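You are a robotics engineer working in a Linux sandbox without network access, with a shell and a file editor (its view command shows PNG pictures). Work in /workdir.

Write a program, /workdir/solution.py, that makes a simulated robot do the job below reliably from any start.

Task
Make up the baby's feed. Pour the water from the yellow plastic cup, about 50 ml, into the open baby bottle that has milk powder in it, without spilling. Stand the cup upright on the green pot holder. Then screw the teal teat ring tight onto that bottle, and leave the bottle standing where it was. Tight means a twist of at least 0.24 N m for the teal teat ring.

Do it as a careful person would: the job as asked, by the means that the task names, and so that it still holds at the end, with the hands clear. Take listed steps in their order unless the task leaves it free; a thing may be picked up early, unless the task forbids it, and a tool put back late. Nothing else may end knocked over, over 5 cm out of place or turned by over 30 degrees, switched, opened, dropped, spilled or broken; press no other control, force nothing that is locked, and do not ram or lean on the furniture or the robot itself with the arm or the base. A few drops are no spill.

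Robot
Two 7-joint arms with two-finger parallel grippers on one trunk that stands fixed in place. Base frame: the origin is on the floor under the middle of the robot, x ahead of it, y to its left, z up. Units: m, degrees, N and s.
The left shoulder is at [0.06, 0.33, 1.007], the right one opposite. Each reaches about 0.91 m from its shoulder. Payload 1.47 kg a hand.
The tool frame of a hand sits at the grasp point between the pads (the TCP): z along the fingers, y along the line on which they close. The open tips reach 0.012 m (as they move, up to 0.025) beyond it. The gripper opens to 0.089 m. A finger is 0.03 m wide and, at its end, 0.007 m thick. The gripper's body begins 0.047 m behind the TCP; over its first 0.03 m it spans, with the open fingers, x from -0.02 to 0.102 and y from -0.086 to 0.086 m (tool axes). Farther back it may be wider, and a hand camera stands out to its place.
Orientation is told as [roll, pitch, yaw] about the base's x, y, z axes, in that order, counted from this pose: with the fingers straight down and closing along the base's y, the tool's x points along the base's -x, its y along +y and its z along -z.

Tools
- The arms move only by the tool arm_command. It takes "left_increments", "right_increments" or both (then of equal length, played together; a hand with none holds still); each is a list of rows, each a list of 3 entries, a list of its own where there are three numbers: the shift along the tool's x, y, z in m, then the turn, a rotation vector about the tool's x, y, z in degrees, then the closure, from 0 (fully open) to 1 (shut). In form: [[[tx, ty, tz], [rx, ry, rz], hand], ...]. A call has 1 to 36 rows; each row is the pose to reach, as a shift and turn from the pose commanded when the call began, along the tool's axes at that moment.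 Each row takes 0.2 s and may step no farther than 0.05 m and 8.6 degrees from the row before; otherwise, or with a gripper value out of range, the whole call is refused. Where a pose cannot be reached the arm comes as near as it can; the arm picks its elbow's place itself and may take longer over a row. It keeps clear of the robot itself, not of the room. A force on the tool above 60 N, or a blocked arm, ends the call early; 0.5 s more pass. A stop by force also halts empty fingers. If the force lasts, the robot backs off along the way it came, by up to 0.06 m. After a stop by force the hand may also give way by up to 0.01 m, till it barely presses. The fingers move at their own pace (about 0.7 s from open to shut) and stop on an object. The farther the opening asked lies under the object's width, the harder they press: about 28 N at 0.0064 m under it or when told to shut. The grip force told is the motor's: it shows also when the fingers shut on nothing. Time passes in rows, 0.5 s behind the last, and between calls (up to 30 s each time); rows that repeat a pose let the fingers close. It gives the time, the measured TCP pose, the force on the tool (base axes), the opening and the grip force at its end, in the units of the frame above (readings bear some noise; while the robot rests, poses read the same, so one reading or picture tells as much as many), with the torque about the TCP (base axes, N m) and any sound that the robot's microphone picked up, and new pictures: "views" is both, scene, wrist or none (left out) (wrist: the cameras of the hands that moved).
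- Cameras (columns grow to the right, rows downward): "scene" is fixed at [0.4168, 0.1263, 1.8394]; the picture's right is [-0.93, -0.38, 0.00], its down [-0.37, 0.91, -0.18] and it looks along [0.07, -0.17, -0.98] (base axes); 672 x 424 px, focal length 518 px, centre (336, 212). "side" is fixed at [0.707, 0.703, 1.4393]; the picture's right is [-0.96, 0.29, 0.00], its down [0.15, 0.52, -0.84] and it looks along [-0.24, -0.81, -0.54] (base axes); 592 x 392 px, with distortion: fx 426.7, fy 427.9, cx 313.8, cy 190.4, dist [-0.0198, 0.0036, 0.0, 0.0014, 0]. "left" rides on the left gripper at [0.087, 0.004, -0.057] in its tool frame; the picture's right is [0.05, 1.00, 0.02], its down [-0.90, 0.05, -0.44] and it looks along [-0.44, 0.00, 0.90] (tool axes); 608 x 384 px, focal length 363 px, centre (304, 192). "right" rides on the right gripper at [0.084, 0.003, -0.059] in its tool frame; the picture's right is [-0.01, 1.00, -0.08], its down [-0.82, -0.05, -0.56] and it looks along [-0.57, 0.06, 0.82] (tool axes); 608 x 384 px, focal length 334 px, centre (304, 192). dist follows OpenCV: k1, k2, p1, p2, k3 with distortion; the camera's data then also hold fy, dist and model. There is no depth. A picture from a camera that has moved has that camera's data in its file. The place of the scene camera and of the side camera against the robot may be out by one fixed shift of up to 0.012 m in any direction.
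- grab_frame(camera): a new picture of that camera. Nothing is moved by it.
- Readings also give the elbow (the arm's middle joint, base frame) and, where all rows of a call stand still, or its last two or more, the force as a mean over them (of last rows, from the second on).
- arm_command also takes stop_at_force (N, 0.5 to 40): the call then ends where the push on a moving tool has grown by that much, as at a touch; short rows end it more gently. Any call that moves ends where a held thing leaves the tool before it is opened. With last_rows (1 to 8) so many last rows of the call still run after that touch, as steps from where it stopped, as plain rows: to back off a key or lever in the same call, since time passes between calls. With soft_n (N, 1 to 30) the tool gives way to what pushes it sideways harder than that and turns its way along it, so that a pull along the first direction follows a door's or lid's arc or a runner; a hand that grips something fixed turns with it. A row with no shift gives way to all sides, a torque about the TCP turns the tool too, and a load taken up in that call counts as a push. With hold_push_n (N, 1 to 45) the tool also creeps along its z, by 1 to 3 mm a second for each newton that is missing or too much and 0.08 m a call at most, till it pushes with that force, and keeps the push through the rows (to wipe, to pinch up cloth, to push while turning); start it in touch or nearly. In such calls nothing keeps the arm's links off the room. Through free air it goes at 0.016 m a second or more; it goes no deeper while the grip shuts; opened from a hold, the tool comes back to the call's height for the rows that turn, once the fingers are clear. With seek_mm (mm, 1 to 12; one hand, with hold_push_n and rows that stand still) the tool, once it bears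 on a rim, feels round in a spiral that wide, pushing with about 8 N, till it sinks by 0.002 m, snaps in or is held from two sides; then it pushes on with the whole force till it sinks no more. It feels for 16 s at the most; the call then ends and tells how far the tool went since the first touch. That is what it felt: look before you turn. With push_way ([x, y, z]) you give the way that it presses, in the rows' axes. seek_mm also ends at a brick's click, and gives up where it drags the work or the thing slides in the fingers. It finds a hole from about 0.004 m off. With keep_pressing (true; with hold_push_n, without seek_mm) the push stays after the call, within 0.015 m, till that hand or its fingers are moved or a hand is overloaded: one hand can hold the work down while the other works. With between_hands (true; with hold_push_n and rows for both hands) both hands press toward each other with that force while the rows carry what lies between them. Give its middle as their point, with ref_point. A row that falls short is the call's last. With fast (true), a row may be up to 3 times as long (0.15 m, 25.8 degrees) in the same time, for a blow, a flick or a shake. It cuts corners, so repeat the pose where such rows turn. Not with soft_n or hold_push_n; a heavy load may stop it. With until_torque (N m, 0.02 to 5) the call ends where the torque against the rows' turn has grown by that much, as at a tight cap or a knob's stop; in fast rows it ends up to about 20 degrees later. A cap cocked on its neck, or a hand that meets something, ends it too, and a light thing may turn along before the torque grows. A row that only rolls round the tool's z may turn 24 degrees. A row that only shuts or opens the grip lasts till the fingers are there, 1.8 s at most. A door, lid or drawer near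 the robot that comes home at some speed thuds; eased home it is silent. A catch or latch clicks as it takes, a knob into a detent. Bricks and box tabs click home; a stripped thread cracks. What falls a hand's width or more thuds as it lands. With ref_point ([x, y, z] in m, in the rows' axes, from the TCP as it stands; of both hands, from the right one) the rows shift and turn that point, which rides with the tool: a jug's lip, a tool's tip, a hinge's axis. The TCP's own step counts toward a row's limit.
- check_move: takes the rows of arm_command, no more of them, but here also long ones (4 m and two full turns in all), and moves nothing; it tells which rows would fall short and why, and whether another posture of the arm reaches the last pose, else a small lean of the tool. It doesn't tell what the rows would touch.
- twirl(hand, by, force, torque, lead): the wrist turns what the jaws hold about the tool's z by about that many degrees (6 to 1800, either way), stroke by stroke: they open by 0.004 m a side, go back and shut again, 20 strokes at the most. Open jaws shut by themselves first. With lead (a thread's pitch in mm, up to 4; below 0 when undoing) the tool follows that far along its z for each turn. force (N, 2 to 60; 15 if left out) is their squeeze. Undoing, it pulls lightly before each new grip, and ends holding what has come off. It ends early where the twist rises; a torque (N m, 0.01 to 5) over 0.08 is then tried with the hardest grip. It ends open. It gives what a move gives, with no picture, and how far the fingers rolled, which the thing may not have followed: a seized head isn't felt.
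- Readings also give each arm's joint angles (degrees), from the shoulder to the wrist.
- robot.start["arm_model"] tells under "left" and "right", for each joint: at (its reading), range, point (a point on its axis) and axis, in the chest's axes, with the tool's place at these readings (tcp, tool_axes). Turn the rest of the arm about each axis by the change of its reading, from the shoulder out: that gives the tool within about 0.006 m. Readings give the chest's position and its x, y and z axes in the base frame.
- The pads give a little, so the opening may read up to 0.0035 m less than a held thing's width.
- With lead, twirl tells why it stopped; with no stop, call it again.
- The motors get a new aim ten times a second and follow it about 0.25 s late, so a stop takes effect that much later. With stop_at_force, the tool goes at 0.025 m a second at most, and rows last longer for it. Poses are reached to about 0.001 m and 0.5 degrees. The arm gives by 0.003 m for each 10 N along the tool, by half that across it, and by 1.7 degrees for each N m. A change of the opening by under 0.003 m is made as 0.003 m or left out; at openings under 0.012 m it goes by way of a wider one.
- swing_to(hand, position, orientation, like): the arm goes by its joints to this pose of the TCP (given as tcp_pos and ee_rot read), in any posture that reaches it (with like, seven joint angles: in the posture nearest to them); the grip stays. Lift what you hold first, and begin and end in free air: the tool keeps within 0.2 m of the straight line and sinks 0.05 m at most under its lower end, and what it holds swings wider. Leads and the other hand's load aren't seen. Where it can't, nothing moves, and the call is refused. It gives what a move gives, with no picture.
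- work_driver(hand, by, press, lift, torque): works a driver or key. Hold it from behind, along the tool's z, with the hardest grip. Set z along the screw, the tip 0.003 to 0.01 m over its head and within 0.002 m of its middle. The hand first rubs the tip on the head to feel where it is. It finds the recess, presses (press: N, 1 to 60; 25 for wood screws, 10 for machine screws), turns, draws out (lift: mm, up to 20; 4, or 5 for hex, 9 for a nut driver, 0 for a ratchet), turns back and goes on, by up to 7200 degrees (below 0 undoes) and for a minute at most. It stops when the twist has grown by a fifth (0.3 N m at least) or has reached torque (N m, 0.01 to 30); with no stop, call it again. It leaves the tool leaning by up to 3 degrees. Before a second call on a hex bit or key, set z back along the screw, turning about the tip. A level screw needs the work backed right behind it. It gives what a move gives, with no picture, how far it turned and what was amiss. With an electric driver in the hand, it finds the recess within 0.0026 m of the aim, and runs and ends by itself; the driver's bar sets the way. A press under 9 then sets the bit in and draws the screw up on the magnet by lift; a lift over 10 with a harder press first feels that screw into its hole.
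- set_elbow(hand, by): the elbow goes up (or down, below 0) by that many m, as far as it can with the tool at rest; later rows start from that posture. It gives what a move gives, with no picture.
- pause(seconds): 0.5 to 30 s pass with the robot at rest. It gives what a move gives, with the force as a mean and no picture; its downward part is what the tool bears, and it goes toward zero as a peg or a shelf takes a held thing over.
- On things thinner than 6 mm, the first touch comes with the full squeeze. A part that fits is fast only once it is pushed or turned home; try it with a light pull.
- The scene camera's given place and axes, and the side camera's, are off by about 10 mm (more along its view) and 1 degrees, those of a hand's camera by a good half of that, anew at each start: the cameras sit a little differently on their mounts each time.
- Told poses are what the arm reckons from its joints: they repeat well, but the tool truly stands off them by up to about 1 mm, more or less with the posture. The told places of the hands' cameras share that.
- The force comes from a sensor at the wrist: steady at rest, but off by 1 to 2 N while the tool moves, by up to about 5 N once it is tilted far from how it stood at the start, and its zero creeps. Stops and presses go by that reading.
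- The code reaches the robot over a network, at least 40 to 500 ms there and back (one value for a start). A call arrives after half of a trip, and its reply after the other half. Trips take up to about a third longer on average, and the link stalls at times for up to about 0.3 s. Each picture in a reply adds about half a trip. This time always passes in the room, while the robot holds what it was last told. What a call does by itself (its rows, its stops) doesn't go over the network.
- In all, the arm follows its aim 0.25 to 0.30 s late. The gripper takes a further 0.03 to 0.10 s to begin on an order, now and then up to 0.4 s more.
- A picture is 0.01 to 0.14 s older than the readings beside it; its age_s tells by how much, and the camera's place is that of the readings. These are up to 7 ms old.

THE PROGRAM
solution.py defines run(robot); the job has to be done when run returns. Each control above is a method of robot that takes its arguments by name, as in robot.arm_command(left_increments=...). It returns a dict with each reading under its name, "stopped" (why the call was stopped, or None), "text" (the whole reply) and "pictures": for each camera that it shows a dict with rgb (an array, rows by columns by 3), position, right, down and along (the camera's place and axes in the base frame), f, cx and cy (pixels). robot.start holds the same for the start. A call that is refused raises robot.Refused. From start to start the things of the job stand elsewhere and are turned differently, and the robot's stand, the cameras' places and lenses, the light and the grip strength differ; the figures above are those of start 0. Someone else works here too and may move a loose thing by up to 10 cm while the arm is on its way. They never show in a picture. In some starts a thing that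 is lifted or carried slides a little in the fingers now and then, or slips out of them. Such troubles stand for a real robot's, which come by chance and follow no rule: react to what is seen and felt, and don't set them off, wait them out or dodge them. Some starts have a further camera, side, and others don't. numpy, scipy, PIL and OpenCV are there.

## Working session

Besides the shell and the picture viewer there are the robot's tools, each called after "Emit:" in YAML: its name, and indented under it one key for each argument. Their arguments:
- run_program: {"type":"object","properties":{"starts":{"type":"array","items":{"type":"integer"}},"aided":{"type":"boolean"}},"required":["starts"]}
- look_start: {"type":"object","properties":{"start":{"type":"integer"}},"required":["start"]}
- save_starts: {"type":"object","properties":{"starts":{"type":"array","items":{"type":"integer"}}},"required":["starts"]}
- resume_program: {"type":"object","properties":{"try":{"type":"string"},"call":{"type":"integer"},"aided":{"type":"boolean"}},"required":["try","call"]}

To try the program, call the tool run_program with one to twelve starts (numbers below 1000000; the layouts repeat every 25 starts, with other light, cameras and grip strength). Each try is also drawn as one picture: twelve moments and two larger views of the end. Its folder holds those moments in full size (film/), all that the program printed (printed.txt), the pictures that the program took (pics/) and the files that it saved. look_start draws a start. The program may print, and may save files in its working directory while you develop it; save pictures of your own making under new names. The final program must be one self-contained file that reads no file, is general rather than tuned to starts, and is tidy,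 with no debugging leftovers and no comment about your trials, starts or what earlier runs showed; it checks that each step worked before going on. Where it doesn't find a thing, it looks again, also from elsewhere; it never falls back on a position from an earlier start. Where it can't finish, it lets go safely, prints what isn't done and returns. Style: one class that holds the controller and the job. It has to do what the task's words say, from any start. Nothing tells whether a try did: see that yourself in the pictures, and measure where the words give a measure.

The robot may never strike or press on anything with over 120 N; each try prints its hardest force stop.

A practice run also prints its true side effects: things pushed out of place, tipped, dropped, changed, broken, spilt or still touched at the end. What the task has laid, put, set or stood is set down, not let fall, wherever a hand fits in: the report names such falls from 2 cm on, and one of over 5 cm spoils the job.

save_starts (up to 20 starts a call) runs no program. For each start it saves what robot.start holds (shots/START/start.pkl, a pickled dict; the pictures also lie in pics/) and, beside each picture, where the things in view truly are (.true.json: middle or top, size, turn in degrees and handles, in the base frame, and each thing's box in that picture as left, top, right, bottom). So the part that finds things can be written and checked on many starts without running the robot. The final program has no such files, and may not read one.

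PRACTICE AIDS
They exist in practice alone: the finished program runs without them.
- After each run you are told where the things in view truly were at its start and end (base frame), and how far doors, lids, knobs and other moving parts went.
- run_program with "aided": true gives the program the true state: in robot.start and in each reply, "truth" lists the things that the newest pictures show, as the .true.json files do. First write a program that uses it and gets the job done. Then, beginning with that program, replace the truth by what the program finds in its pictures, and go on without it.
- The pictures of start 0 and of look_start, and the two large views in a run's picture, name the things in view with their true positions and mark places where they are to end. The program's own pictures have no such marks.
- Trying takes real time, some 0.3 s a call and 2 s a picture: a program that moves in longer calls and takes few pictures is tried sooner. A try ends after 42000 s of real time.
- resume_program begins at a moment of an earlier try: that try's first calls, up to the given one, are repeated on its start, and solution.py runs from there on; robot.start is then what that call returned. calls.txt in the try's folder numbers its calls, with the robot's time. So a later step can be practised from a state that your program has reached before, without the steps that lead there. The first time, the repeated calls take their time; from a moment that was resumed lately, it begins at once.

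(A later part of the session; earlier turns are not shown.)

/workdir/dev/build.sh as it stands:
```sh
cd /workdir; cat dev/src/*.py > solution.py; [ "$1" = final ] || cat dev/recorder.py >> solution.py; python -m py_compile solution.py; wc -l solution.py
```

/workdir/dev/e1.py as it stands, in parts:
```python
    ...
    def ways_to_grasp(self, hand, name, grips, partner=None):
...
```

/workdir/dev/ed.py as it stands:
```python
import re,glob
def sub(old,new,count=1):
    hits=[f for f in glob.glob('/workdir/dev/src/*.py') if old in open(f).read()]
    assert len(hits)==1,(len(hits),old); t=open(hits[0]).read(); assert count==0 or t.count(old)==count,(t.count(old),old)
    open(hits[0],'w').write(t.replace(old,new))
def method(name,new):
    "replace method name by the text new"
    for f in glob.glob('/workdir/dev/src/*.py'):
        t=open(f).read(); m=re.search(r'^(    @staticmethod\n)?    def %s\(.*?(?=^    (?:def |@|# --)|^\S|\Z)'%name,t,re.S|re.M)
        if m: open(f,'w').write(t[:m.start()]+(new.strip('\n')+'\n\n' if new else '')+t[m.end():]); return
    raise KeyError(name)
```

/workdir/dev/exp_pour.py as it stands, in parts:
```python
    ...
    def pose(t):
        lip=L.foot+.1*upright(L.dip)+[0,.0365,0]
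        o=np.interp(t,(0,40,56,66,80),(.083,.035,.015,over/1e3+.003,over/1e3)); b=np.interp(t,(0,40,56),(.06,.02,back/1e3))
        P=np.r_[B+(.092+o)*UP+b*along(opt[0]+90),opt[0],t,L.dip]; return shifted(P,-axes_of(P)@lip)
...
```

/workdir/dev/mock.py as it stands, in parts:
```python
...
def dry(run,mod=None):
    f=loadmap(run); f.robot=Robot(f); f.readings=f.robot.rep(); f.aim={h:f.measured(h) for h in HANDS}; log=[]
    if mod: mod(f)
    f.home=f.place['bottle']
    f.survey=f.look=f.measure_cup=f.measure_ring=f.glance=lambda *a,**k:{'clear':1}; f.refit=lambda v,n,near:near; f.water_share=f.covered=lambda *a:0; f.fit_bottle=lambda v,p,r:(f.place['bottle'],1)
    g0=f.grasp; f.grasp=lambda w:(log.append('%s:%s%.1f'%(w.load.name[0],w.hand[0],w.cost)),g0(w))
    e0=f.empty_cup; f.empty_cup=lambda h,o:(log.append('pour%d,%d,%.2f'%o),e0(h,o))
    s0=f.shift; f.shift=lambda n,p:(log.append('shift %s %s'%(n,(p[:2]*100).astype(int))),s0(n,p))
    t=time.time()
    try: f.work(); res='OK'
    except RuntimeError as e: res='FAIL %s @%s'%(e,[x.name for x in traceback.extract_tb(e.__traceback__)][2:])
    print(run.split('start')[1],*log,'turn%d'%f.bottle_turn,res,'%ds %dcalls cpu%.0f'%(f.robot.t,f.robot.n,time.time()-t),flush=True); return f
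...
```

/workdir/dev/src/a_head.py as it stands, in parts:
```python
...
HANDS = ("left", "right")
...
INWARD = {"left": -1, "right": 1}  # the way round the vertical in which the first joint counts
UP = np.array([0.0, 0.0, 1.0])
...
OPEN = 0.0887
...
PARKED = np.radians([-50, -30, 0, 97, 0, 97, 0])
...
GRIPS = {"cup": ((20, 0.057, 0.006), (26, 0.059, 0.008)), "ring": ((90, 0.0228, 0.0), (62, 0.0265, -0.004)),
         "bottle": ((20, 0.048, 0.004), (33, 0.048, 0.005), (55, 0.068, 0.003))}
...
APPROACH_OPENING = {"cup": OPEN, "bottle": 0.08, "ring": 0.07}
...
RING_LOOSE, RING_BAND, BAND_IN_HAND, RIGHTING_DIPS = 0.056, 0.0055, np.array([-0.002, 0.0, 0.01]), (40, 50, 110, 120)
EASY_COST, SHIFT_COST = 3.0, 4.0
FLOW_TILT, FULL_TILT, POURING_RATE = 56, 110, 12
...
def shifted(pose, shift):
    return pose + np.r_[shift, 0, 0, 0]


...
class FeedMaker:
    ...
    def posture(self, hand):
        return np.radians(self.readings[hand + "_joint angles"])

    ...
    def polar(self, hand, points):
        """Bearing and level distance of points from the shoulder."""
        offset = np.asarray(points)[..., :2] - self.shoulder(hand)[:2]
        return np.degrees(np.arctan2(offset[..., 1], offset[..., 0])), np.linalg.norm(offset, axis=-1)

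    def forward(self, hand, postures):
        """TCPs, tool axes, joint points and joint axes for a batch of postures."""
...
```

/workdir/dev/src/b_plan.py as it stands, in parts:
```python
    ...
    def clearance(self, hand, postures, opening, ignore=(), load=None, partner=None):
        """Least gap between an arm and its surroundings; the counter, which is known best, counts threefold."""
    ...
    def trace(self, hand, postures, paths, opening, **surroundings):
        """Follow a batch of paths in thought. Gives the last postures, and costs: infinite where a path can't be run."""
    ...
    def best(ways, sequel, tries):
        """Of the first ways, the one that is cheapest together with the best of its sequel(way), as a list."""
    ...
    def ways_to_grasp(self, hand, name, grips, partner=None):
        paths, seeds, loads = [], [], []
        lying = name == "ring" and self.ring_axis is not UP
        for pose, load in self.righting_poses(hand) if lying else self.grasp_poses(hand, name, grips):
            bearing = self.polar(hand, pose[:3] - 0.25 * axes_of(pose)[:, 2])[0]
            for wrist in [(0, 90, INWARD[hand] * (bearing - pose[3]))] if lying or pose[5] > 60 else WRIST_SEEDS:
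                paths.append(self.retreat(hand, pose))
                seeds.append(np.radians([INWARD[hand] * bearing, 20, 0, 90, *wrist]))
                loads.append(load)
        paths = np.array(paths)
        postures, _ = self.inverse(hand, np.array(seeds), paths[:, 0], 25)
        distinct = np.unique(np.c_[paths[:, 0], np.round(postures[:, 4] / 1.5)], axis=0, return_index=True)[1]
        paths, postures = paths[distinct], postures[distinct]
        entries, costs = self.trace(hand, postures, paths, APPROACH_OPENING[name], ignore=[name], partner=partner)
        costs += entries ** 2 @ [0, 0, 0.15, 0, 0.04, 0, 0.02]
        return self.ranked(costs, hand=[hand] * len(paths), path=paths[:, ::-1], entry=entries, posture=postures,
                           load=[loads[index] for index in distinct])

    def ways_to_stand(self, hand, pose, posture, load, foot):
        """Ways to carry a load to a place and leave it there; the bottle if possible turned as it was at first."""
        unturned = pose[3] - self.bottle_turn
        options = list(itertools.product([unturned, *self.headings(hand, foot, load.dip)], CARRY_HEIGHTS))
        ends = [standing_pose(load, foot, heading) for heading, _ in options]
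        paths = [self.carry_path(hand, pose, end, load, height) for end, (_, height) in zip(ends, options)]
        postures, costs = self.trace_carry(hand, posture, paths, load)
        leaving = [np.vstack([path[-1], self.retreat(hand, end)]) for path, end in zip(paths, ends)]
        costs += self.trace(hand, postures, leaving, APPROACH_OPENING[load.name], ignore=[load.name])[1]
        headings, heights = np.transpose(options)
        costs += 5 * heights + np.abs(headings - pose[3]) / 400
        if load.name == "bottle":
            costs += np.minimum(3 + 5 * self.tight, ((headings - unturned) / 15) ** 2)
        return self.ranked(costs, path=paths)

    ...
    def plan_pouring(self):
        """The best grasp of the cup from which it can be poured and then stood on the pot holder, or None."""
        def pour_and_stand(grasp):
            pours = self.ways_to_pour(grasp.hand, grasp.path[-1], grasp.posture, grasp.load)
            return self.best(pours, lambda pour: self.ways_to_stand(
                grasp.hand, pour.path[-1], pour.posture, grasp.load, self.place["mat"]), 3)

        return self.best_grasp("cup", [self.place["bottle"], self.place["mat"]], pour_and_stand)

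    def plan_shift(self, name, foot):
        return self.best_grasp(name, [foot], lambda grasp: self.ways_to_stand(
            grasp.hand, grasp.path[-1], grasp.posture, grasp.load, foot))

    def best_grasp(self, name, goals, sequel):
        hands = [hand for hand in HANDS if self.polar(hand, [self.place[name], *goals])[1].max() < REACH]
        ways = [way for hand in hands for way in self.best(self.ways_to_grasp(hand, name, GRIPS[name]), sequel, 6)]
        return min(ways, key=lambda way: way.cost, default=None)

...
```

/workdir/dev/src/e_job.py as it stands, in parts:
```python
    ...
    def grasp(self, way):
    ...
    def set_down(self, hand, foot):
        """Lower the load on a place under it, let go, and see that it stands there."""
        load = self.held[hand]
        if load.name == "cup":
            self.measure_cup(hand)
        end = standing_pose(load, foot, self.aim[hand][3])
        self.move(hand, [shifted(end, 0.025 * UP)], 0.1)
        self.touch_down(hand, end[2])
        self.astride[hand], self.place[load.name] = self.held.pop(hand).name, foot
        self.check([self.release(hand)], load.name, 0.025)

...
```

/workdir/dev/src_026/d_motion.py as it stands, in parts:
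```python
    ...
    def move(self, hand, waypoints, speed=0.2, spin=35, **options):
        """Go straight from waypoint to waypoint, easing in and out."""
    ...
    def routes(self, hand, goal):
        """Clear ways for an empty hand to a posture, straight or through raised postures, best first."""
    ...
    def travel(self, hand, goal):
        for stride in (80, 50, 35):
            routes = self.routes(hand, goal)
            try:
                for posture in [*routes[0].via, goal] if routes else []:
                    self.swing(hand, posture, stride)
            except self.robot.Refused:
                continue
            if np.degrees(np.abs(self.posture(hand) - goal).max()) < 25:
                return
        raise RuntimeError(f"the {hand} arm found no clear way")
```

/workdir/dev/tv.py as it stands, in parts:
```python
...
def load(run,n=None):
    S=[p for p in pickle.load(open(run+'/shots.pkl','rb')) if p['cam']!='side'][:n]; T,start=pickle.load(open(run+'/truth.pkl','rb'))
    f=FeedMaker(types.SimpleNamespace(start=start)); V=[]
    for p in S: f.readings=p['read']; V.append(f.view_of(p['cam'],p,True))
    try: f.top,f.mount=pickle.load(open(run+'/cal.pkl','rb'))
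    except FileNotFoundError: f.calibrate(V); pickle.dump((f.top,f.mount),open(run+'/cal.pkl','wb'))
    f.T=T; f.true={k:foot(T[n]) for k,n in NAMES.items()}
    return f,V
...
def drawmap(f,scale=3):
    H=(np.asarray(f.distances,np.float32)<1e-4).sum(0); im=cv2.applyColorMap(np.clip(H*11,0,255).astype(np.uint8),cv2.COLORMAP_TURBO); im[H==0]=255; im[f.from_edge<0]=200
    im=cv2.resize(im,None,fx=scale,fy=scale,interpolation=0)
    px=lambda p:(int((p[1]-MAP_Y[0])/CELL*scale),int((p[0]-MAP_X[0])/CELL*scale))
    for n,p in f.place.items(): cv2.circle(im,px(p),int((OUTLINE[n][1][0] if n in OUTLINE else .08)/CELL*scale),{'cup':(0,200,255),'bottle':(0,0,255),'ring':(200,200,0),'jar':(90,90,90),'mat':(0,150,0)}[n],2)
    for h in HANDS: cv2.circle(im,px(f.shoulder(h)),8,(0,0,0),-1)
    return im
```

```bash
cd /workdir && export OMP_NUM_THREADS=1 OPENBLAS_NUM_THREADS=1; cat > dev/t1.py <<'E'
import sys; sys.path.insert(0,'dev')
from mock import *
f=dry('runs/026_start1017')
print({k:v*1e3 for k,v in f.place.items()},f.home*1e3, f.bottle_turn)
for h in HANDS:
    print(h,f.polar(h,f.home))
    W=f.ways_to_grasp(h,'bottle',GRIPS['bottle'])
    for w in W[:40]:
        s=f.ways_to_stand(h,w.path[-1],w.posture,w.load,f.home)
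        print('%.1f'%w.cost,w.path[-1,3:],np.degrees(w.posture).astype(int),s and ('%.1f'%s[0].cost,s[0].path[-1,3]))
im=drawmap(f)
f=dry('runs/026_start1049')
print({k:v*1e3 for k,v in f.place.items()},f.home*1e3, f.bottle_turn, f.aim['left'],np.degrees(f.posture('left')),f.clearance('left',f.posture('left'),OPEN))
cv2.imwrite('dev/m1.png',np.vstack([im,drawmap(f)]))
E
python dev/t1.py; grep -n "grasp\|shift" runs/026_start1017/log.txt runs/026_start1049/log.txt
```

```text
1017 shift bottle [ 52 -12] b:r1.3 c:l1.0 pour15,1,0.04 b:l1.5 r:r1.3 shift bottle [ 91 -15] turn-3 FAIL there is no clear way to move the bottle @['<lambda>', 'shift', 'first'] 256s 125calls cpu11
{'mat': array([727.5, 334.8, 858.7]), 'cup': array([727.5, 334.8, 858.7]), 'bottle': array([ 520. , -130. ,  846.7]), 'jar': array([780. ,  70. , 846.7])} [ 915.  -152.7  846.7] -3.2143344279324424
left (np.float64(-29.44827601098891), np.float64(0.9818857593936268))
0.0 [-45.   0.  20.] [ 44  36   0 127   0 -53   0] []
0.0 [-45.   0.  33.] [ 44  27   0 127   0 -31   0] []
0.0 [-45.   0.  55.] [ 44  19   0 115   0   9   0] []
0.1 [-90.   0.  55.] [ 42  24  -4 101  47  40 -84] []
0.1 [-75.   0.  55.] [ 47  21  -6 107  47  28 -70] []
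0.1 [ 0.  0. 55.] [ 47  24   4 101 -47  40  84] []
0.1 [-15.   0.  55.] [ 42  21   6 107 -47  28  70] []
0.1 [-30.   0.  55.] [ 71  22 -26 114  -5  11  24] []
0.1 [-60.   0.  55.] [ 18  22  26 114   5  11 -24] []
0.1 [-105.    0.   55.] [ 38  29  -3  92  44  53 -95] []
0.1 [-120.    0.   55.] [  41   36  -11   80   45   69 -106] []
0.1 [15.  0. 55.] [ 51  29   3  92 -44  53  95] []
0.1 [30.  0. 55.] [ 48  36  11  80 -45  69 106] []
0.1 [-90.   0.  33.] [  30   26    4  107   83   42 -121] []
0.1 [-75.   0.  33.] [  35   23    5  112  101   27 -125] []
0.1 [-120.    0.   33.] [  25   42    3   81   58   72 -119] []
0.1 [-105.    0.   33.] [  27   33    3   97   69   57 -119] []
0.1 [ 0.  0. 33.] [ 59  26  -4 107 -83  42 121] []
0.1 [-60.   0.  33.] [  44   22    0  111  128   15 -137] []
0.1 [30.  0. 33.] [ 64  42  -3  81 -58  72 119] []
0.1 [-120.    0.   20.] [  21   47    5   80   67   79 -126] []
0.1 [15.  0. 33.] [ 62  33  -3  97 -69  57 119] []
0.1 [-30.   0.  33.] [  45   22    0  111 -128   15  137] []
0.1 [15.  0. 20.] [ 68  37  -6  97 -80  65 130] []
0.2 [-15.   0.  33.] [  54   23   -5  112 -101   27  125] []
0.2 [30.  0. 20.] [ 69  47  -5  80 -67  79 126] []
0.2 [-105.    0.   20.] [  21   37    6   97   80   65 -130] []
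0.2 [ 0.  0. 20.] [ 65  29  -7 109 -97  52 136] []
0.2 [-15.   0.  55.] [ 87  27 -42 110  -6  19  43] []
0.2 [-75.   0.  55.] [  2  27  42 110   6  19 -43] []
0.2 [-90.   0.  20.] [  24   29    7  109   97   52 -136] []
0.2 [ 0.  0. 55.] [ 94  34 -50 104  -3  30  57] []
0.2 [-15.   0.  20.] [  59   24   -5  115 -119   41  145] []
0.2 [-75.   0.  20.] [  30   24    5  115  119   41 -145] []
0.2 [-90.   0.  33.] [  22   50    1   77 -107  -52   64] []
0.2 [-90.   0.  55.] [ -4  35  50 104   3  30 -57] []
0.2 [-30.   0.  20.] [ 85  43 -36 125  21 -44  17] []
0.3 [-105.    0.   55.] [ -7  43  55  94  -2  43 -67] []
0.3 [ 0.  0. 33.] [ 67  50  -1  77 107 -52 -64] []
0.3 [-120.    0.   55.] [ -4  51  58  82  -8  58 -77] []
right (np.float64(11.71464926481082), np.float64(0.8730794322740631))
0.0 [23.5  0.  55. ] [ 23  -4   0 148   0   1   0] []
0.0 [38.5  0.  55. ] [ 73  -6 -48 145  32   6 -45] []
0.0 [ 8.5  0.  55. ] [-26  -6  48 145 -32   6  45] []
0.1 [-21.5   0.   55. ] [ 31   0   0 134 -52  35  93] []
0.1 [83.5  0.  55. ] [  11    3    0  127   47   47 -104] []
0.1 [68.5  0.  55. ] [ 15   0   0 134  52  35 -93] []
0.1 [-6.5  0.  55. ] [-41  -9  66 141 -39  16  69] []
0.1 [ 8.5  0.  55. ] [ 64  -5 -43 142 -55  12  63] []
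0.1 [ 8.5  0.  33. ] [  29   -1   -3  142 -139   21  150] ('0.9', np.float64(11.71464926481082))
0.1 [-36.5   0.   55. ] [ 35   3   0 127 -47  47 104] []
0.1 [53.5  0.  55. ] [ 88  -8 -66 141  39  16 -69] []
0.1 [38.5  0.  33. ] [  17   -1    3  142  139   21 -150] ('3.4', np.float64(26.71464926481082))
0.1 [-51.5   0.   33. ] [ 49  18  -4 118 -60  70 133] ('5.9', np.float64(-18.28535073518918))
0.1 [38.5  0.  55. ] [-17  -5  43 142  55  12 -63] []
0.1 [83.5  0.  33. ] [   0   10    4  129   73   58 -132] ('8.7', np.float64(-3.28535073518918))
0.1 [-51.5   0.   20. ] [ 54  24  -5 116 -67  79 140] ('4.9', np.float64(-18.28535073518918))
0.1 [-81.5   0.   20. ] [ 50  43  -5  85 -47 102 139] ('8.7', np.float64(-3.28535073518918))
0.1 [-66.5   0.   20. ] [ 53  33  -5 101 -56  90 139] ('8.7', np.float64(-3.28535073518918))
0.1 [68.5  0.  33. ] [   3    4    5  138   89   46 -132] ('8.8', np.float64(-3.28535073518918))
0.1 [53.5  0.  33. ] [  10    0    4  142  110   33 -136] ('6.4', np.float64(26.71464926481082))
0.1 [-21.5   0.   33. ] [ 43   4  -5 138 -89  46 132] ('1.5', np.float64(-3.28535073518918))
0.1 [-81.5   0.   33. ] [ 39  35   6  90 -45  96 140] ('8.7', np.float64(-3.28535073518918))
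0.2 [-6.5  0.  33. ] [  36    0   -5  142 -110   33  137] ('0.5', np.float64(-3.28535073518918))
0.2 [83.5  0.  20. ] [  -6   16    5  129   81   69 -142] ('10.5', np.float64(26.71464926481082))
0.2 [-66.5   0.   33. ] [ 48  26  -3 105 -50  81 135] ('8.6', np.float64(-3.28535073518918))
0.2 [98.5  0.  33. ] [  -2   18    4  118   60   70 -133] ('8.8', np.float64(-3.28535073518918))
0.2 [-36.5   0.   33. ] [ 47  10  -4 129 -73  58 132] ('2.8', np.float64(-18.28535073518918))
0.2 [68.5  0.  20. ] [  -3    8    5  139   99   59 -146] ('9.6', np.float64(11.71464926481082))
0.2 [113.5   0.   33. ] [  -1   26    3  105   50   81 -135] ('8.7', np.float64(-3.28535073518918))
0.2 [-21.5   0.   20. ] [ 50   8  -5 139 -99  59 146] ('0.8', np.float64(-18.285350735189166))
0.2 [53.5  0.  55. ] [-55 -10  74 137  66  30 -87] []
0.2 [98.5  0.  20. ] [  -7   24    5  116   67   79 -140] ('10.5', np.float64(26.71464926481082))
0.2 [-36.5   0.   20. ] [ 53  16  -5 129 -81  69 142] ('1.9', np.float64(-18.28535073518918))
0.2 [-6.5  0.  55. ] [101 -10 -74 137 -66  30  87] []
0.2 [68.5  0.  33. ] [  0  27  -7 124 -92 -57  33] ('8.6', np.float64(-3.28535073518918))
0.2 [-21.5   0.   33. ] [ 46  27   7 124  92 -57 -33] ('10.4', np.float64(26.71464926481082))
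0.2 [-6.5  0.  20. ] [  42    2   -5  146 -121   50  152] ('0.6', np.float64(-3.2853507351891658))
0.2 [53.5  0.  20. ] [   4    2    5  146  121   50 -152] ('6.4', np.float64(26.71464926481082))
0.4 [128.5   0.   55. ] [-47  50  76 101 -14  72 -97] []
0.4 [-81.5   0.   55. ] [ 94  50 -76 101  15  72  97] []
1049 shift bottle [48 21] b:l1.5 c:l1.6 pour-75,-1,0.12 b:r1.5 r:l1.2 shift bottle [71 46] b:l3.6 turn0 FAIL the left arm found no clear way @['<lambda>', 'shift', 'travel'] 277s 136calls cpu17
{'mat': array([355.4, 529.2, 867.2]), 'cup': array([355.4, 529.2, 867.2]), 'bottle': array([716.5, 463.7, 855.2]), 'jar': array([605. , 500. , 855.2])} [716.5 463.7 855.2] 0.0 [  0.7   0.5   1.1 -45.9   0.   55. ] [ 111.2  -39.6 -112.5   76.2   -7.1   66.1  -57.8] [0.]
runs/026_start1017/log.txt:2:61 shift call 41 pic 19 bottle [ 520.  -130.   846.7]
runs/026_start1017/log.txt:3:61 grasp call 41 pic 19 bottle right 1.2 [11.7  0.  33. ] [ 26  69 -24  49  60   9 -38]
runs/026_start1017/log.txt:5:97   grasp w51.2
runs/026_start1017/log.txt:8:121 grasp call 58 pic 21 cup left 1.0 [80.8  0.  26. ] [ 50  37  -4  89 -44  99 138]
runs/026_start1017/log.txt:10:136   grasp w68.0
runs/026_start1017/log.txt:24:209 grasp call 101 pic 33 bottle left 1.3 [0.1 0.  8. ] [  69   33   -7  110 -105   63  145]
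runs/026_start1017/log.txt:26:228   grasp w50.4
runs/026_start1017/log.txt:28:228 grasp call 109 pic 35 ring right 1.0 [-14.6   0.   90. ] [15 32  0 87  0 59 29]
runs/026_start1017/log.txt:30:240   grasp w45.2
runs/026_start1017/log.txt:38:398 shift call 200 pic 41 bottle [ 915.  -152.7  846.7]
runs/026_start1017/log.txt:39:398 grasp call 200 pic 41 bottle right 3.0 [38.5  0.  33. ] [  17   -1    3  142  139   21 -150]
runs/026_start1017/log.txt:41:410   grasp w51.6
runs/026_start1049/log.txt:2:58 shift call 41 pic 19 bottle [480.  210.  855.2]
runs/026_start1049/log.txt:3:58 grasp call 41 pic 19 bottle left 1.6 [86.5  0.  55. ] [ -8  40  11  72 -45  72 103]
runs/026_start1049/log.txt:5:92   grasp w51.6
runs/026_start1049/log.txt:8:111 grasp call 57 pic 21 cup left 1.7 [-91.8   0.   26. ] [ -34    9    4  129   49   88 -145]
runs/026_start1049/log.txt:10:128   grasp w68.9
runs/026_start1049/log.txt:24:202 grasp call 102 pic 33 bottle right 1.5 [7.1 0.  8. ] [  74   37   -8  102 -104   61  142]
runs/026_start1049/log.txt:26:217   grasp w51.1
runs/026_start1049/log.txt:28:217 grasp call 110 pic 35 ring left 1.1 [-46.6   0.   90. ] [ 16  18   0 108   0  53 -30]
runs/026_start1049/log.txt:30:230   grasp w45.1
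runs/026_start1049/log.txt:38:382 shift call 201 pic 41 bottle [716.5 463.7 855.2]
runs/026_start1049/log.txt:39:382 grasp call 201 pic 41 bottle left 3.4 [14.1  0.  55. ] [-32 -29  57 155   9  13  33]
runs/026_start1049/log.txt:41:393   grasp w49.9
```

```bash
cd /workdir && export OMP_NUM_THREADS=1 OPENBLAS_NUM_THREADS=1; cat > dev/t1.py <<'E'
import sys; sys.path.insert(0,'dev')
from mock import *
f=dry('runs/026_start1049')
h='left'; start=f.posture(h); goal=PARKED
print(f.aim[h]*[1e3,1e3,1e3,1,1,1], f.clearance(h,start,OPEN)*1e3)
raised = [np.r_[base[0], lean, 0, PARKED[3], wrist] for base in (start, goal) for lean in (PARKED[1], 0)
                  for wrist in (start[4:], goal[4:], PARKED[4:])]
for via in raised+[goal]:
    P=np.linspace(start,via,25); g=f.clearance(h,P,OPEN); i=g.argmin(); P2=np.linspace(via,goal,25); g2=f.clearance(h,P2,OPEN)
    print(np.degrees(via).astype(int),'%.0f'%(g.min()*1e3),i,f.forward(h,P[i])[0]*1e3,'%.0f'%(g2.min()*1e3))
E
python dev/t1.py
```

```text
1049 shift bottle [48 21] b:l1.5 c:l1.6 pour-75,-1,0.12 b:r1.5 r:l1.2 shift bottle [71 46] b:l3.6 turn0 FAIL the left arm found no clear way @['<lambda>', 'shift', 'travel'] 277s 136calls cpu18
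[ 686.5  494.7 1085.2  -45.9    0.    55. ] [24.5]
[111 -29   0  97  -7  66 -57] -58 24 [[ -68.   -66.2 1380.6]] -58
[111 -29   0  97   0  97   0] -45 24 [[ -57.5   26.9 1275.8]] -45
[111 -29   0  97   0  97   0] -45 24 [[ -57.5   26.9 1275.8]] -45
[111   0   0  97  -7  66 -57] -86 22 [[ -26.6 -207.2 1168.6]] -62
[111   0   0  97   0  97   0] -41 23 [[ -58.7  -75.7 1095.5]] -40
[111   0   0  97   0  97   0] -41 23 [[ -58.7  -75.7 1095.5]] -40
[-50 -29   0  97  -7  66 -57] 10 3 [[ 632.4  577.5 1158.2]] 64
[-50 -29   0  97   0  97   0] 10 3 [[ 621.5  566.6 1149.6]] 64
[-50 -29   0  97   0  97   0] 10 3 [[ 621.5  566.6 1149.6]] 64
[-50   0   0  97  -7  66 -57] 12 3 [[ 632.2  567.1 1174.7]] 63
[-50   0   0  97   0  97   0] 12 3 [[ 621.3  556.7 1165.4]] 63
[-50   0   0  97   0  97   0] 12 3 [[ 621.3  556.7 1165.4]] 63
[-50 -29   0  97   0  97   0] 10 3 [[ 621.5  566.6 1149.6]] 64
```

```bash
cd /workdir && export OMP_NUM_THREADS=1 OPENBLAS_NUM_THREADS=1; cat > dev/e1.py <<'E'
import sys; sys.path.insert(0,'dev')
from ed import *
sub('''        raised = [np.r_[base[0], lean, 0, PARKED[3], wrist] for base in (start, goal) for lean in (PARKED[1], 0)
                  for wrist in (start[4:], goal[4:], PARKED[4:])]
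''','''        bearings = INWARD[hand] * np.radians(self.polar(hand, self.forward(hand, [start, goal])[2][:, 4])[0])
        raised = [np.r_[bearing, lean, 0, PARKED[3], wrist] for bearing in bearings for lean in (PARKED[1], 0)
                  for wrist in (start[4:], goal[4:], PARKED[4:])]
''')
sub('''            routes = self.routes(hand, goal)
            try:
                for posture in [*routes[0].via, goal] if routes else []:
''','''            routes = self.routes(hand, goal)
            if not routes:
                self.move(hand, [shifted(self.aim[hand], 0.04 * UP)])
                continue
            try:
                for posture in [*routes[0].via, goal]:
''')
sub('''        costs += entries ** 2 @ [0, 0, 0.15, 0, 0.04, 0, 0.02]
''','''        costs += entries ** 2 @ TWIST_COST
''')
sub('''        costs += self.trace(hand, postures, leaving, APPROACH_OPENING[load.name], ignore=[load.name])[1]
        headings, heights = np.transpose(options)
        costs += 5 * heights + np.abs(headings - pose[3]) / 400
''','''        postures, parting = self.trace(hand, postures, leaving, APPROACH_OPENING[load.name], ignore=[load.name])
        headings, heights = np.transpose(options)
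        costs += parting + postures ** 2 @ TWIST_COST / 2 + 5 * heights + np.abs(headings - pose[3]) / 400
''')
sub('EASY_COST, SHIFT_COST = 3.0, 4.0','EASY_COST, SHIFT_COST, TWIST_COST = 3.0, 4.0, np.array([0, 0, 0.15, 0, 0.04, 0, 0.02])')
sub('''[self.place["bottle"], self.place["mat"]], pour_and_stand)''','''[self.place["bottle"], self.place["mat"]], pour_and_stand, 10)''')
sub('''            grasp.hand, grasp.path[-1], grasp.posture, grasp.load, foot))

    def best_grasp(self, name, goals, sequel):''','''            grasp.hand, grasp.path[-1], grasp.posture, grasp.load, foot), 30)

    def best_grasp(self, name, goals, sequel, tries):''')
sub('''        ways = [way for hand in hands for way in self.best(self.ways_to_grasp(hand, name, GRIPS[name]), sequel, 6)]
        return min(ways, key=lambda way: way.cost, default=None)''','''        ways = [way for hand in hands for way in self.ways_to_grasp(hand, name, GRIPS[name])]
        return next(iter(self.best(sorted(ways, key=lambda way: way.cost), sequel, tries)), None)''')
sub('''        costs += entries ** 2 @ TWIST_COST
''','''        costs += entries ** 2 @ TWIST_COST + np.abs(paths[:, 0, 5] - grips[0][0]) / 100
''')
E
python dev/e1.py; (python dev/mock.py 1000 1026 1002 1003 1004 1005 1031 1007 1008 1009 1010 1011 > /tmp/m1.txt 2>&1 &  python dev/mock.py 1012 1013 1014 1040 1016 1017 1018 20 1021 1022 1023 1049 > /tmp/m2.txt 2>&1; wait); cat /tmp/m1.txt /tmp/m2.txt
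```

```text
1000 c:r1.2 pour-16,-1,0.07 b:l1.9 r:r1.6 turn0 OK 216s 109calls cpu13
1026 shift bottle [ 42 -24] b:l1.1 c:l1.1 pour-118,-1,0.07 b:l1.6 r:r1.2 shift bottle [ 60 -25] b:l0.3 turn0 OK 279s 138calls cpu10
1002 shift bottle [54  0] b:r1.1 c:l1.6 pour-5,1,0.12 b:l1.8 r:r1.7 shift bottle [ 70 -24] b:l0.6 turn-6 OK 286s 140calls cpu40
1003 c:r1.2 pour51,1,0.12 b:l1.5 r:r1.2 turn0 OK 218s 110calls cpu13
1004 shift bottle [52  1] b:r1.0 c:l1.6 pour-64,-1,0.07 b:l1.9 r:r1.5 shift bottle [ 78 -17] b:r1.1 turn0 OK 299s 143calls cpu17
1005 c:r1.5 pour-23,-1,0.12 b:l2.9 r:r2.7 turn0 OK 223s 110calls cpu15
1031 shift bottle [50 19] b:l1.0 c:l1.5 pour42,1,0.07 b:r1.5 r:l1.3 shift bottle [71 51] b:l0.8 turn3 OK 290s 141calls cpu17
1007 c:l1.1 pour0,1,0.07 b:l2.1 r:r1.8 turn0 OK 217s 110calls cpu11
1008 c:l1.2 pour-26,1,0.07 b:l1.6 r:r1.3 turn0 OK 218s 110calls cpu11
1009 shift bottle [52 -8] b:r1.0 c:l1.6 pour2,1,0.04 b:l1.5 r:r1.3 shift bottle [81 -9] b:r0.8 turn4 OK 291s 142calls cpu21
1010 shift bottle [56 11] b:r2.6 c:l1.2 pour21,1,0.12 b:l1.7 r:r1.5 shift bottle [88 -3] b:r1.3 turn0 OK 298s 142calls cpu42
1011 c:l1.1 pour16,1,0.07 b:l1.5 r:r1.3 turn0 OK 214s 109calls cpu9
1012 c:l1.1 pour-4,1,0.07 b:l3.7 r:r3.1 turn0 OK 218s 111calls cpu16
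1013 c:l1.3 pour-11,1,0.12 b:l1.8 r:r1.6 turn0 OK 220s 111calls cpu14
1014 shift bottle [42 -8] b:l0.7 c:l1.4 pour-4,1,0.07 b:r1.5 r:l1.3 shift bottle [81 -4] b:r0.7 turn2 OK 278s 137calls cpu58
1040 shift bottle [52 13] b:l2.3 c:l1.2 pour36,1,0.12 b:l1.9 r:r1.7 shift bottle [82  9] b:r4.2 turn0 OK 288s 140calls cpu43
1016 c:l1.0 pour-106,-1,0.07 b:l1.8 r:r1.2 turn0 OK 215s 109calls cpu7
1017 shift bottle [ 52 -12] b:r1.5 c:l1.0 pour30,1,0.07 b:l1.5 r:r1.3 shift bottle [ 91 -15] b:r1.1 turn0 OK 294s 141calls cpu13
1018 shift bottle [ 34 -34] b:r1.5 c:l1.6 pour-112,-1,0.12 b:l2.3 r:r2.0 shift bottle [ 71 -56] b:r2.6 turn0 OK 297s 140calls cpu52
20 c:r1.6 pour-71,-1,0.12 b:l1.5 r:r1.2 turn0 OK 223s 111calls cpu11
1021 c:l1.2 pour-24,1,0.07 b:l1.6 r:r1.3 turn0 OK 214s 108calls cpu12
1022 shift bottle [ 42 -28] b:r1.3 c:r1.6 pour-68,-1,0.12 b:l1.6 r:r1.3 shift bottle [ 69 -24] b:l0.7 turn0 OK 280s 138calls cpu16
1023 c:l1.0 pour-5,1,0.07 b:l1.5 r:r1.2 turn0 OK 213s 109calls cpu10
1049 shift bottle [48 21] b:l2.0 c:l1.8 pour-60,-1,0.22 b:r1.5 r:l1.2 shift bottle [71 46] b:l2.2 turn0 OK 283s 138calls cpu53
```

```bash
cd /workdir && export OMP_NUM_THREADS=1 OPENBLAS_NUM_THREADS=1; cat > dev/e1.py <<'E'
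import sys; sys.path.insert(0,'dev')
from ed import *
sub('''        ways = [way for hand in hands for way in self.ways_to_grasp(hand, name, GRIPS[name])]
        return next(iter(self.best(sorted(ways, key=lambda way: way.cost), sequel, tries)), None)''','''        ways = [way for hand in hands for way in self.best(self.ways_to_grasp(hand, name, GRIPS[name]), sequel, tries)]
        return min(ways, key=lambda way: way.cost, default=None)''')
sub('pour_and_stand, 10)','pour_and_stand, 8)')
sub('grasp.load, foot), 30)','grasp.load, foot), 20)')
E
python dev/e1.py; cat > dev/t1.py <<'E'
import sys; sys.path.insert(0,'dev')
from mock import *
def mod(f):
    f.place,f.distances,f.from_edge,f.ring_axis=pickle.load(open('dev/lying.pkl','rb')); f.distances=np.float32(f.distances); f.poured=True
f=dry('runs/026_start1013',mod)
print({k:v*1e3 for k,v in f.place.items()})
cv2.imwrite('dev/m1.png',drawmap(f))
E
python dev/t1.py & python dev/mock.py 1040 1017; wait
```

```text
1013 shift bottle [ 46 -12] b:r0.5 shift ring [50  1] r:r0.5 b:r1.5 r:l1.2 shift bottle [49 -5] b:r0.4 turn0 OK 241s 129calls cpu12
{'mat': array([430.1, 229.7, 866.1]), 'cup': array([427.4, 227.3, 866.1]), 'bottle': array([490.7, -50.1, 854.1]), 'jar': array([705. ,  -5. , 854.1])}
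1040 shift bottle [52 13] b:l2.3 c:l1.2 pour36,1,0.12 b:l1.9 r:r1.7 shift bottle [82  9] b:l1.6 turn0 OK 282s 138calls cpu50
1017 shift bottle [ 52 -12] b:r1.5 c:l1.0 pour30,1,0.07 b:l1.5 r:r1.3 shift bottle [ 91 -15] b:r1.1 turn0 OK 294s 141calls cpu12
```

```bash
cd /workdir && sh dev/build.sh
```

```text
1505 solution.py
```

Emit:
run_program:
  starts: [1044,1027,1028,1029,1030,1032,1033,1035,1045,1013]
  aided: true

```text
start 1044: the program ran to its end; ended at 414 s after 217 calls; force stops 0; side effects: none; picture: runs/027_start1044/film.png
truly, at the start (base frame, m): plastic cup middle [0.442, -0.063, 0.904], turned -138.0 degrees; baby bottle middle [0.784, -0.174, 0.9], turned 163.0 degrees; pot holder middle [0.457, 0.183, 0.86], turned -172.0 degrees; teal teat ring middle [0.477, -0.242, 0.881], turned -120.0 degrees; kettle lid middle [0.674, -0.387, 1.039], turned to -0.0 degrees (shut 0.0, open 80.0)
truly, at the end (base frame, m): plastic cup middle [0.462, 0.185, 0.914], turned -127.0 degrees; baby bottle middle [0.783, -0.173, 0.9], turned 164.0 degrees; pot holder middle [0.457, 0.183, 0.86], turned -172.0 degrees
truly, parts that move: kettle lid turns from 0 (shut) to 80 (open) degrees: -0 at the start, -0 to -0 on the way, -0 at the end; kettle switch turns from 0 (shut) to 12 (open) degrees: 0 at the start, 0 to 0 on the way, 0 at the end
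The feed is made up.

start 1027: the program ran to its end; ended at 490 s after 219 calls; force stops 0; side effects: none; picture: runs/027_start1027/film.png
truly, at the start (base frame, m): plastic cup middle [0.573, -0.164, 0.903], turned 67.0 degrees; baby bottle middle [0.707, -0.244, 0.899], turned -10.0 degrees; pot holder middle [0.515, 0.212, 0.859], turned 83.0 degrees; teal teat ring middle [0.598, -0.252, 0.88], turned -121.0 degrees; kettle switch middle [0.612, -0.509, 1.041], turned to 0.0 degrees (shut 0.0, open 12.0)
truly, at the end (base frame, m): plastic cup middle [0.523, 0.211, 0.913], turned 118.0 degrees; baby bottle middle [0.706, -0.244, 0.899], turned -9.0 degrees; pot holder middle [0.515, 0.212, 0.859], turned 83.0 degrees; kettle switch middle [0.612, -0.509, 1.041], turned to 0.0 degrees (shut 0.0, open 12.0)
truly, parts that move: kettle switch turns from 0 (shut) to 12 (open) degrees: 0 at the start, 0 to 0 on the way, 0 at the end; kettle lid turns from 0 (shut) to 80 (open) degrees: -0 at the start, -0 to -0 on the way, -0 at the end
The feed is made up.

start 1028: the program ran to its end; ended at 382 s after 182 calls; force stops 0; side effects: none; picture: runs/027_start1028/film.png
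truly, at the start (base frame, m): plastic cup middle [0.498, -0.25, 0.9], turned -68.0 degrees; baby bottle middle [0.561, -0.134, 0.896], turned -107.0 degrees; pot holder middle [0.704, 0.227, 0.856], turned -1.0 degrees; kettle switch middle [0.682, -0.404, 1.038], turned to 0.0 degrees (shut 0.0, open 12.0)
truly, at the end (base frame, m): plastic cup middle [0.699, 0.217, 0.91], turned -72.0 degrees; baby bottle middle [0.56, -0.133, 0.896], turned -107.0 degrees; pot holder middle [0.704, 0.227, 0.856], turned -1.0 degrees
truly, parts that move: kettle switch turns from 0 (shut) to 12 (open) degrees: 0 at the start, 0 to 0 on the way, 0 at the end; kettle lid turns from 0 (shut) to 80 (open) degrees: -0 at the start, -0 to -0 on the way, -0 at the end
The feed is made up.

start 1029: the program ran to its end; ended at 436 s after 214 calls; force stops 0; side effects: none; picture: runs/027_start1029/film.png
truly, at the start (base frame, m): plastic cup middle [0.432, -0.246, 0.895], turned 38.0 degrees; baby bottle middle [0.786, -0.171, 0.891], turned -71.0 degrees; pot holder middle [0.821, 0.161, 0.85], turned 98.0 degrees
truly, at the end (base frame, m): plastic cup middle [0.817, 0.159, 0.905], turned 38.0 degrees; baby bottle middle [0.785, -0.172, 0.891], turned -73.0 degrees; pot holder middle [0.821, 0.161, 0.85], turned 98.0 degrees
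truly, parts that move: right socket switch turns from -7 (shut) to 7 (open) degrees: -7 at the start, -7 to -7 on the way, -7 at the end; left socket switch turns from -7 (shut) to 7 (open) degrees: -7 at the start, -7 to -7 on the way, -7 at the end; kettle switch turns from 0 (shut) to 12 (open) degrees: 0 at the start, 0 to 0 on the way, 0 at the end; kettle lid turns from 0 (shut) to 80 (open) degrees: -0 at the start, -0 to -0 on the way, -0 at the end
The feed is made up.

start 1030: the program ran to its end; ended at 376 s after 187 calls; force stops 0; side effects: none; picture: runs/027_start1030/film.png
truly, at the start (base frame, m): plastic cup middle [0.568, -0.031, 0.9], turned -43.0 degrees; baby bottle middle [0.52, -0.152, 0.896], turned -105.0 degrees; pot holder middle [0.568, 0.297, 0.855], turned -145.0 degrees; teal teat ring middle [0.59, -0.189, 0.877], turned -125.0 degrees
truly, at the end (base frame, m): plastic cup middle [0.564, 0.291, 0.91], turned 0.0 degrees; baby bottle middle [0.521, -0.151, 0.896], turned -107.0 degrees; pot holder middle [0.568, 0.297, 0.855], turned -145.0 degrees
truly, parts that move: kettle lid turns from 0 (shut) to 80 (open) degrees: -0 at the start, -0 to -0 on the way, -0 at the end; kettle switch turns from 0 (shut) to 12 (open) degrees: 0 at the start, 0 to 0 on the way, 0 at the end
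The feed is made up.

start 1032: the program ran to its end; ended at 344 s after 183 calls; force stops 0; side effects: none; picture: runs/027_start1032/film.png
truly, at the start (base frame, m): plastic cup middle [0.58, 0.092, 0.897], turned -3.0 degrees; baby bottle middle [0.515, -0.113, 0.893], turned 31.0 degrees; pot holder middle [0.653, 0.254, 0.853], turned -82.0 degrees; teal teat ring middle [0.519, -0.199, 0.874], turned -112.0 degrees; kettle lid middle [0.679, -0.382, 1.032], turned to -0.0 degrees (shut 0.0, open 80.0); jar lid middle [0.624, -0.123, 0.854], turned -142.0 degrees
truly, at the end (base frame, m): plastic cup middle [0.651, 0.25, 0.907], turned -2.0 degrees; baby bottle middle [0.514, -0.113, 0.893], turned 30.0 degrees; pot holder middle [0.653, 0.254, 0.853], turned -82.0 degrees
truly, parts that move: kettle lid turns from 0 (shut) to 80 (open) degrees: -0 at the start, -0 to -0 on the way, -0 at the end; kettle switch turns from 0 (shut) to 12 (open) degrees: 0 at the start, 0 to 0 on the way, 0 at the end; left socket switch turns from -7 (shut) to 7 (open) degrees: -7 at the start, -7 to -7 on the way, -7 at the end; right middle cupboard door turns from 0 (shut) to 92 (open) degrees: 0 at the start, 0 to 0 on the way, 0 at the end
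The feed is made up.

start 1033: the program ran to its end; ended at 379 s after 182 calls; force stops 0; side effects: none; picture: runs/027_start1033/film.png
truly, at the start (base frame, m): plastic cup middle [0.453, -0.073, 0.902], turned -3.0 degrees; baby bottle middle [0.47, -0.292, 0.898], turned 173.0 degrees; pot holder middle [0.588, 0.126, 0.858], turned 108.0 degrees; kettle switch middle [0.647, -0.431, 1.04], turned to 0.0 degrees (shut 0.0, open 12.0); teal teat ring middle [0.567, -0.307, 0.879], turned -133.0 degrees; milk powder jar middle [0.696, -0.09, 0.899], turned -139.0 degrees; measuring scoop middle [0.707, -0.108, 0.893], turned 130.0 degrees; kettle lid middle [0.753, -0.449, 1.037], turned to -0.0 degrees (shut 0.0, open 80.0)
truly, at the end (base frame, m): plastic cup middle [0.586, 0.121, 0.913], turned 2.0 degrees; baby bottle middle [0.47, -0.292, 0.898], turned 171.0 degrees; pot holder middle [0.588, 0.126, 0.858], turned 108.0 degrees
truly, parts that move: kettle switch turns from 0 (shut) to 12 (open) degrees: 0 at the start, 0 to 0 on the way, 0 at the end; kettle lid turns from 0 (shut) to 80 (open) degrees: -0 at the start, -0 to -0 on the way, -0 at the end
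The feed is made up.

start 1035: the program ran to its end; ended at 510 s after 223 calls; force stops 0; side effects: none; picture: runs/027_start1035/film.png
truly, at the start (base frame, m): plastic cup middle [0.612, -0.03, 0.901], turned 100.0 degrees; baby bottle middle [0.885, -0.032, 0.897], turned 25.0 degrees; pot holder middle [0.804, 0.276, 0.857], turned -54.0 degrees; teal teat ring middle [0.619, -0.199, 0.878], turned -142.0 degrees
truly, at the end (base frame, m): plastic cup middle [0.803, 0.275, 0.911], turned 98.0 degrees; baby bottle middle [0.883, -0.034, 0.897], turned 17.0 degrees; pot holder middle [0.804, 0.276, 0.856], turned -54.0 degrees
truly, parts that move: sink light switch turns from -7 (shut) to 7 (open) degrees: -7 at the start, -7 to -7 on the way, -7 at the end; ceiling light switch turns from -7 (shut) to 7 (open) degrees: 7 at the start, 7 to 7 on the way, 7 at the end; left socket switch turns from -7 (shut) to 7 (open) degrees: -7 at the start, -7 to -7 on the way, -7 at the end; right socket switch turns from -7 (shut) to 7 (open) degrees: -7 at the start, -7 to -7 on the way, -7 at the end; kettle switch turns from 0 (shut) to 12 (open) degrees: 0 at the start, 0 to 0 on the way, 0 at the end; kettle lid turns from 0 (shut) to 80 (open) degrees: -0 at the start, -0 to -0 on the way, -0 at the end
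The feed is made up.

start 1045: the program ran to its end; ended at 393 s after 183 calls; force stops 0; side effects: none; picture: runs/027_start1045/film.png
truly, at the start (base frame, m): plastic cup middle [0.725, -0.2, 0.901], turned -9.0 degrees; baby bottle middle [0.51, -0.175, 0.897], turned 101.0 degrees; pot holder middle [0.504, 0.141, 0.857], turned 28.0 degrees
truly, at the end (base frame, m): plastic cup middle [0.51, 0.14, 0.911], turned -18.0 degrees; baby bottle middle [0.51, -0.175, 0.897], turned 101.0 degrees; pot holder middle [0.504, 0.141, 0.857], turned 28.0 degrees
truly, parts that move: kettle lid turns from 0 (shut) to 80 (open) degrees: -0 at the start, -0 to -0 on the way, -0 at the end; kettle switch turns from 0 (shut) to 12 (open) degrees: 0 at the start, 0 to 0 on the way, 0 at the end
The feed is made up.

start 1013: the program ran to its end; ended at 342 s after 183 calls; force stops 0; side effects: none; picture: runs/027_start1013/film.png
truly, at the start (base frame, m): plastic cup middle [0.446, -0.17, 0.904], turned -58.0 degrees; baby bottle middle [0.491, -0.05, 0.9], turned -7.0 degrees; pot holder middle [0.428, 0.235, 0.86], turned -105.0 degrees; teal teat ring middle [0.555, -0.26, 0.881], turned -120.0 degrees; jar lid middle [0.604, -0.099, 0.861], turned -114.0 degrees; kettle switch middle [0.705, -0.392, 1.042], turned to 0.0 degrees (shut 0.0, open 12.0)
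truly, at the end (base frame, m): plastic cup middle [0.429, 0.228, 0.914], turned -21.0 degrees; baby bottle middle [0.491, -0.049, 0.9], turned -7.0 degrees; pot holder middle [0.429, 0.234, 0.86], turned -105.0 degrees
truly, parts that move: kettle switch turns from 0 (shut) to 12 (open) degrees: 0 at the start, 0 to 0 on the way, 0 at the end; left socket switch turns from -7 (shut) to 7 (open) degrees: -7 at the start, -7 to -7 on the way, -7 at the end; kettle lid turns from 0 (shut) to 80 (open) degrees: -0 at the start, -0 to -0 on the way, -0 at the end
The feed is made up.
```

```bash
cd /workdir; cp -r dev/src dev/src_027; for r in runs/027*; do echo $r $(grep -h "water_share\|touch_down\|  screw\|REFUSED\|SWING\|end real" $r/log.txt | cut -d' ' -f2- | sed 's/water_share/ws/; s/touch_down/td/' | tr -s ' \n' ' '); done; cat runs/027_start1027/log.txt
```

```text
runs/027_start1013 ws 0.26 ws 0.00 td -0.8 td -9.0 screw [-0.07, 0.08, 0.43] 793 end real 1442
runs/027_start1027 td 0.5 ws 0.18 ws 0.01 SWING OFF right [-49.8 -14.9 -0.1 96.9 -0.1 17.9 0.1] [19.1, -27.2, -49.0, 92.4, -56.8, 30.9, 35.0] SWING OFF right [-50. 0. 0. 97. -0. -61.3 0. ] [-115.8, -33.1, 43.7, 101.6, -175.1, 45.1, -149.2] SWING OFF right [-50. 0. 0. 97. 0.5 -61.2 -0.7] [-24.3, 0.3, -25.5, 96.9, 0.5, -61.5, -0.6] td 2.0 td -2.3 screw [0.04, 0.04, 0.44] 790 td 0.1 end real 1342
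runs/027_start1028 ws 0.27 ws 0.05 td 0.6 td -1.6 screw [0.05, 0.05, 0.42] 794 end real 1615
runs/027_start1029 td 0.2 ws 0.23 ws 0.01 td -2.1 td -1.2 screw [0.08, 0.05, 0.4] 787 td 0.9 end real 1714
runs/027_start1030 ws 0.17 ws 0.00 td -1.6 td -7.3 screw [0.0, 0.06, 0.71] 799 end real 1202
runs/027_start1032 ws 0.19 ws 0.02 td 0.5 td -2.0 screw [0.07, -0.06, 0.4] 791 end real 1086
runs/027_start1033 ws 0.26 ws 0.01 td -1.6 td -7.5 screw [0.07, 0.11, 0.41] 791 end real 990
runs/027_start1035 td 0.5 ws 0.15 ws 0.01 td -1.5 td -8.8 screw [0.06, 0.02, 0.44] 797 td 1.0 end real 1621
runs/027_start1044 td 0.7 SWING OFF left [ 79.6 3.3 -1.3 115.1 -71.1 82.7 117.6] [64.1, 3.3, 14.5, 115.2, -71.8, 83.4, 117.7] ws 0.25 ws 0.01 td -1.9 td -5.8 screw [0.13, -0.12, 0.44] 796 td 0.2 end real 1667
runs/027_start1045 ws 0.26 ws 0.02 td -3.9 td -7.0 screw [0.11, -0.01, 0.44] 791 end real 1108
71   map_obstacles top 0.8528 0.853 mat [523 211] [ 8.8 -0.1] cup [ 573 -164] [ 0.1 -0.6] bottle [ 707 -246] [ 0.5 -2.1] jar [705  -4] [-7.  1.] ring [ 598 -254] [ 0.9 -2.7]
71 shift call 41 pic 19 bottle [ 460.  -270.   852.8]
71 grasp call 41 pic 19 bottle right 1.2 [37.4  0.  55. ] [ 10  21  -6 106  46  28 -69]
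97   refit bottle pic 19 [-0.8  0.7] err [-0.3 -1.4] q0.71
103   grasp w50.4
115   touch_down 0.5
121   refit bottle pic 20 [1.7 0.4] err [ 0.7 -0.6] q0.72
123 grasp call 56 pic 21 cup left 1.2 [-28.9   0.   20. ] [  46   30    0  102 -142   27  151]
138   refit cup pic 21 [-0.3  1.1] err [-0.2  0.5] q0.52
144   grasp w68.4
150   refit bottle pic 23 [-0.5 -0.3] err [ 0.2 -0.9] q0.74
153 empty_cup call 68 pic 24 [-41.2   1.    7.5]
153   update_load cup [-45.1  -0.1  22.4] dip18.0 q0.9 w66.8 err [ 0.1 -0.5  3.6] tilt 2.0/2
160   update_load cup [-39.3  -0.4  19.9] dip16.6 q0.8 w65.6 err [-0.8 -1.5  2.6] tilt 44.8/44
165   update_load cup [-34.   -0.3  18.2] dip15.6 q1.0 w64.4 err [-1.6 -1.8  1.9] tilt 56.0/56
165   water_share 0.18
181   update_load cup [-31.2   0.1  17.7] dip15.4 q1.0 w64.0 err [-1.1 -2.4  1.4] tilt 55.9/56
181   water_share 0.01
187   update_load cup [-31.8  -0.1  18. ] dip15.5 q1.0 w64.0 err [ 0.7 -0.7  3.4] tilt 0.1/0
196 SWING OFF right [-49.8 -14.9  -0.1  96.9  -0.1  17.9   0.1] [19.1, -27.2, -49.0, 92.4, -56.8, 30.9, 35.0]
201 SWING OFF right [-50.    0.    0.   97.   -0.  -61.3   0. ] [-115.8, -33.1, 43.7, 101.6, -175.1, 45.1, -149.2]
209   refit mat pic 30 [-1.  -0.5] err [ 7.8 -0.6] q1.00
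215 SWING OFF right [-50.    0.    0.   97.    0.5 -61.2  -0.7] [-24.3, 0.3, -25.5, 96.9, 0.5, -61.5, -0.6]
221   update_load cup [-31.7  -0.2  17.5] dip15.3 q0.9 w64.0 err [0.8 0.2 3.4] tilt 0.3/0
228   touch_down 2.0
234   refit cup pic 32 [ 0.2 -0.7] err [ 0.1 -0.3] q0.70
239 grasp call 104 pic 33 bottle left 1.6 [-101.2    0.     8. ] [  34   43    8   92  103   59 -138]
252   refit bottle pic 33 [-1.5 -6.1] err [-1.3 -7. ] q0.81
258   grasp w51.6
258   refit bottle pic 34 [0.7 2.6] err [-0.6 -3.4] q0.72
258 grasp call 112 pic 35 ring right 1.7 [-22.   0.  90.] [  7  19   0 107   0  53  29]
266   refit ring pic 35 [-0.9  1.4] err [-0.  -1.3] q1.00
272   grasp w44.8
280 seat call 119 pic 36
280   update_load ring [-0.2 -0.3 23.3] dip89.1 q1.0 w44.8 err [ 0.8 -0.6  0.2] tilt 0.8/0
285   touch_down -2.3
290 EXTRA {'the right tool went since the first touch': [0.0005, 0.0016, -0.0066]}
290   update_load ring [-0.6  0.  23.8] dip89.8 q1.0 w44.4 err [-0.  -0.4  0.4] tilt 0.2/0
290 screw call 125 pic 39
431   screw [0.04, 0.04, 0.44] 790
447   refit bottle pic 40 [0.  3.1] err [-0.6 -1.3] q1.00
452 shift call 203 pic 41 bottle [ 707.5 -246.1  852.8]
452 grasp call 203 pic 41 bottle left 0.8 [-56.3   0.   33. ] [ 56  35   0 110   0 -23   0]
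461   refit bottle pic 41 [ 1.5 -0.8] err [ 0.9 -2. ] q1.00
468   grasp w50.8
479   touch_down 0.1
486   refit bottle pic 42 [-0.2  0. ] err [ 1.3 -2.1] q1.00
490 end real 1342
```

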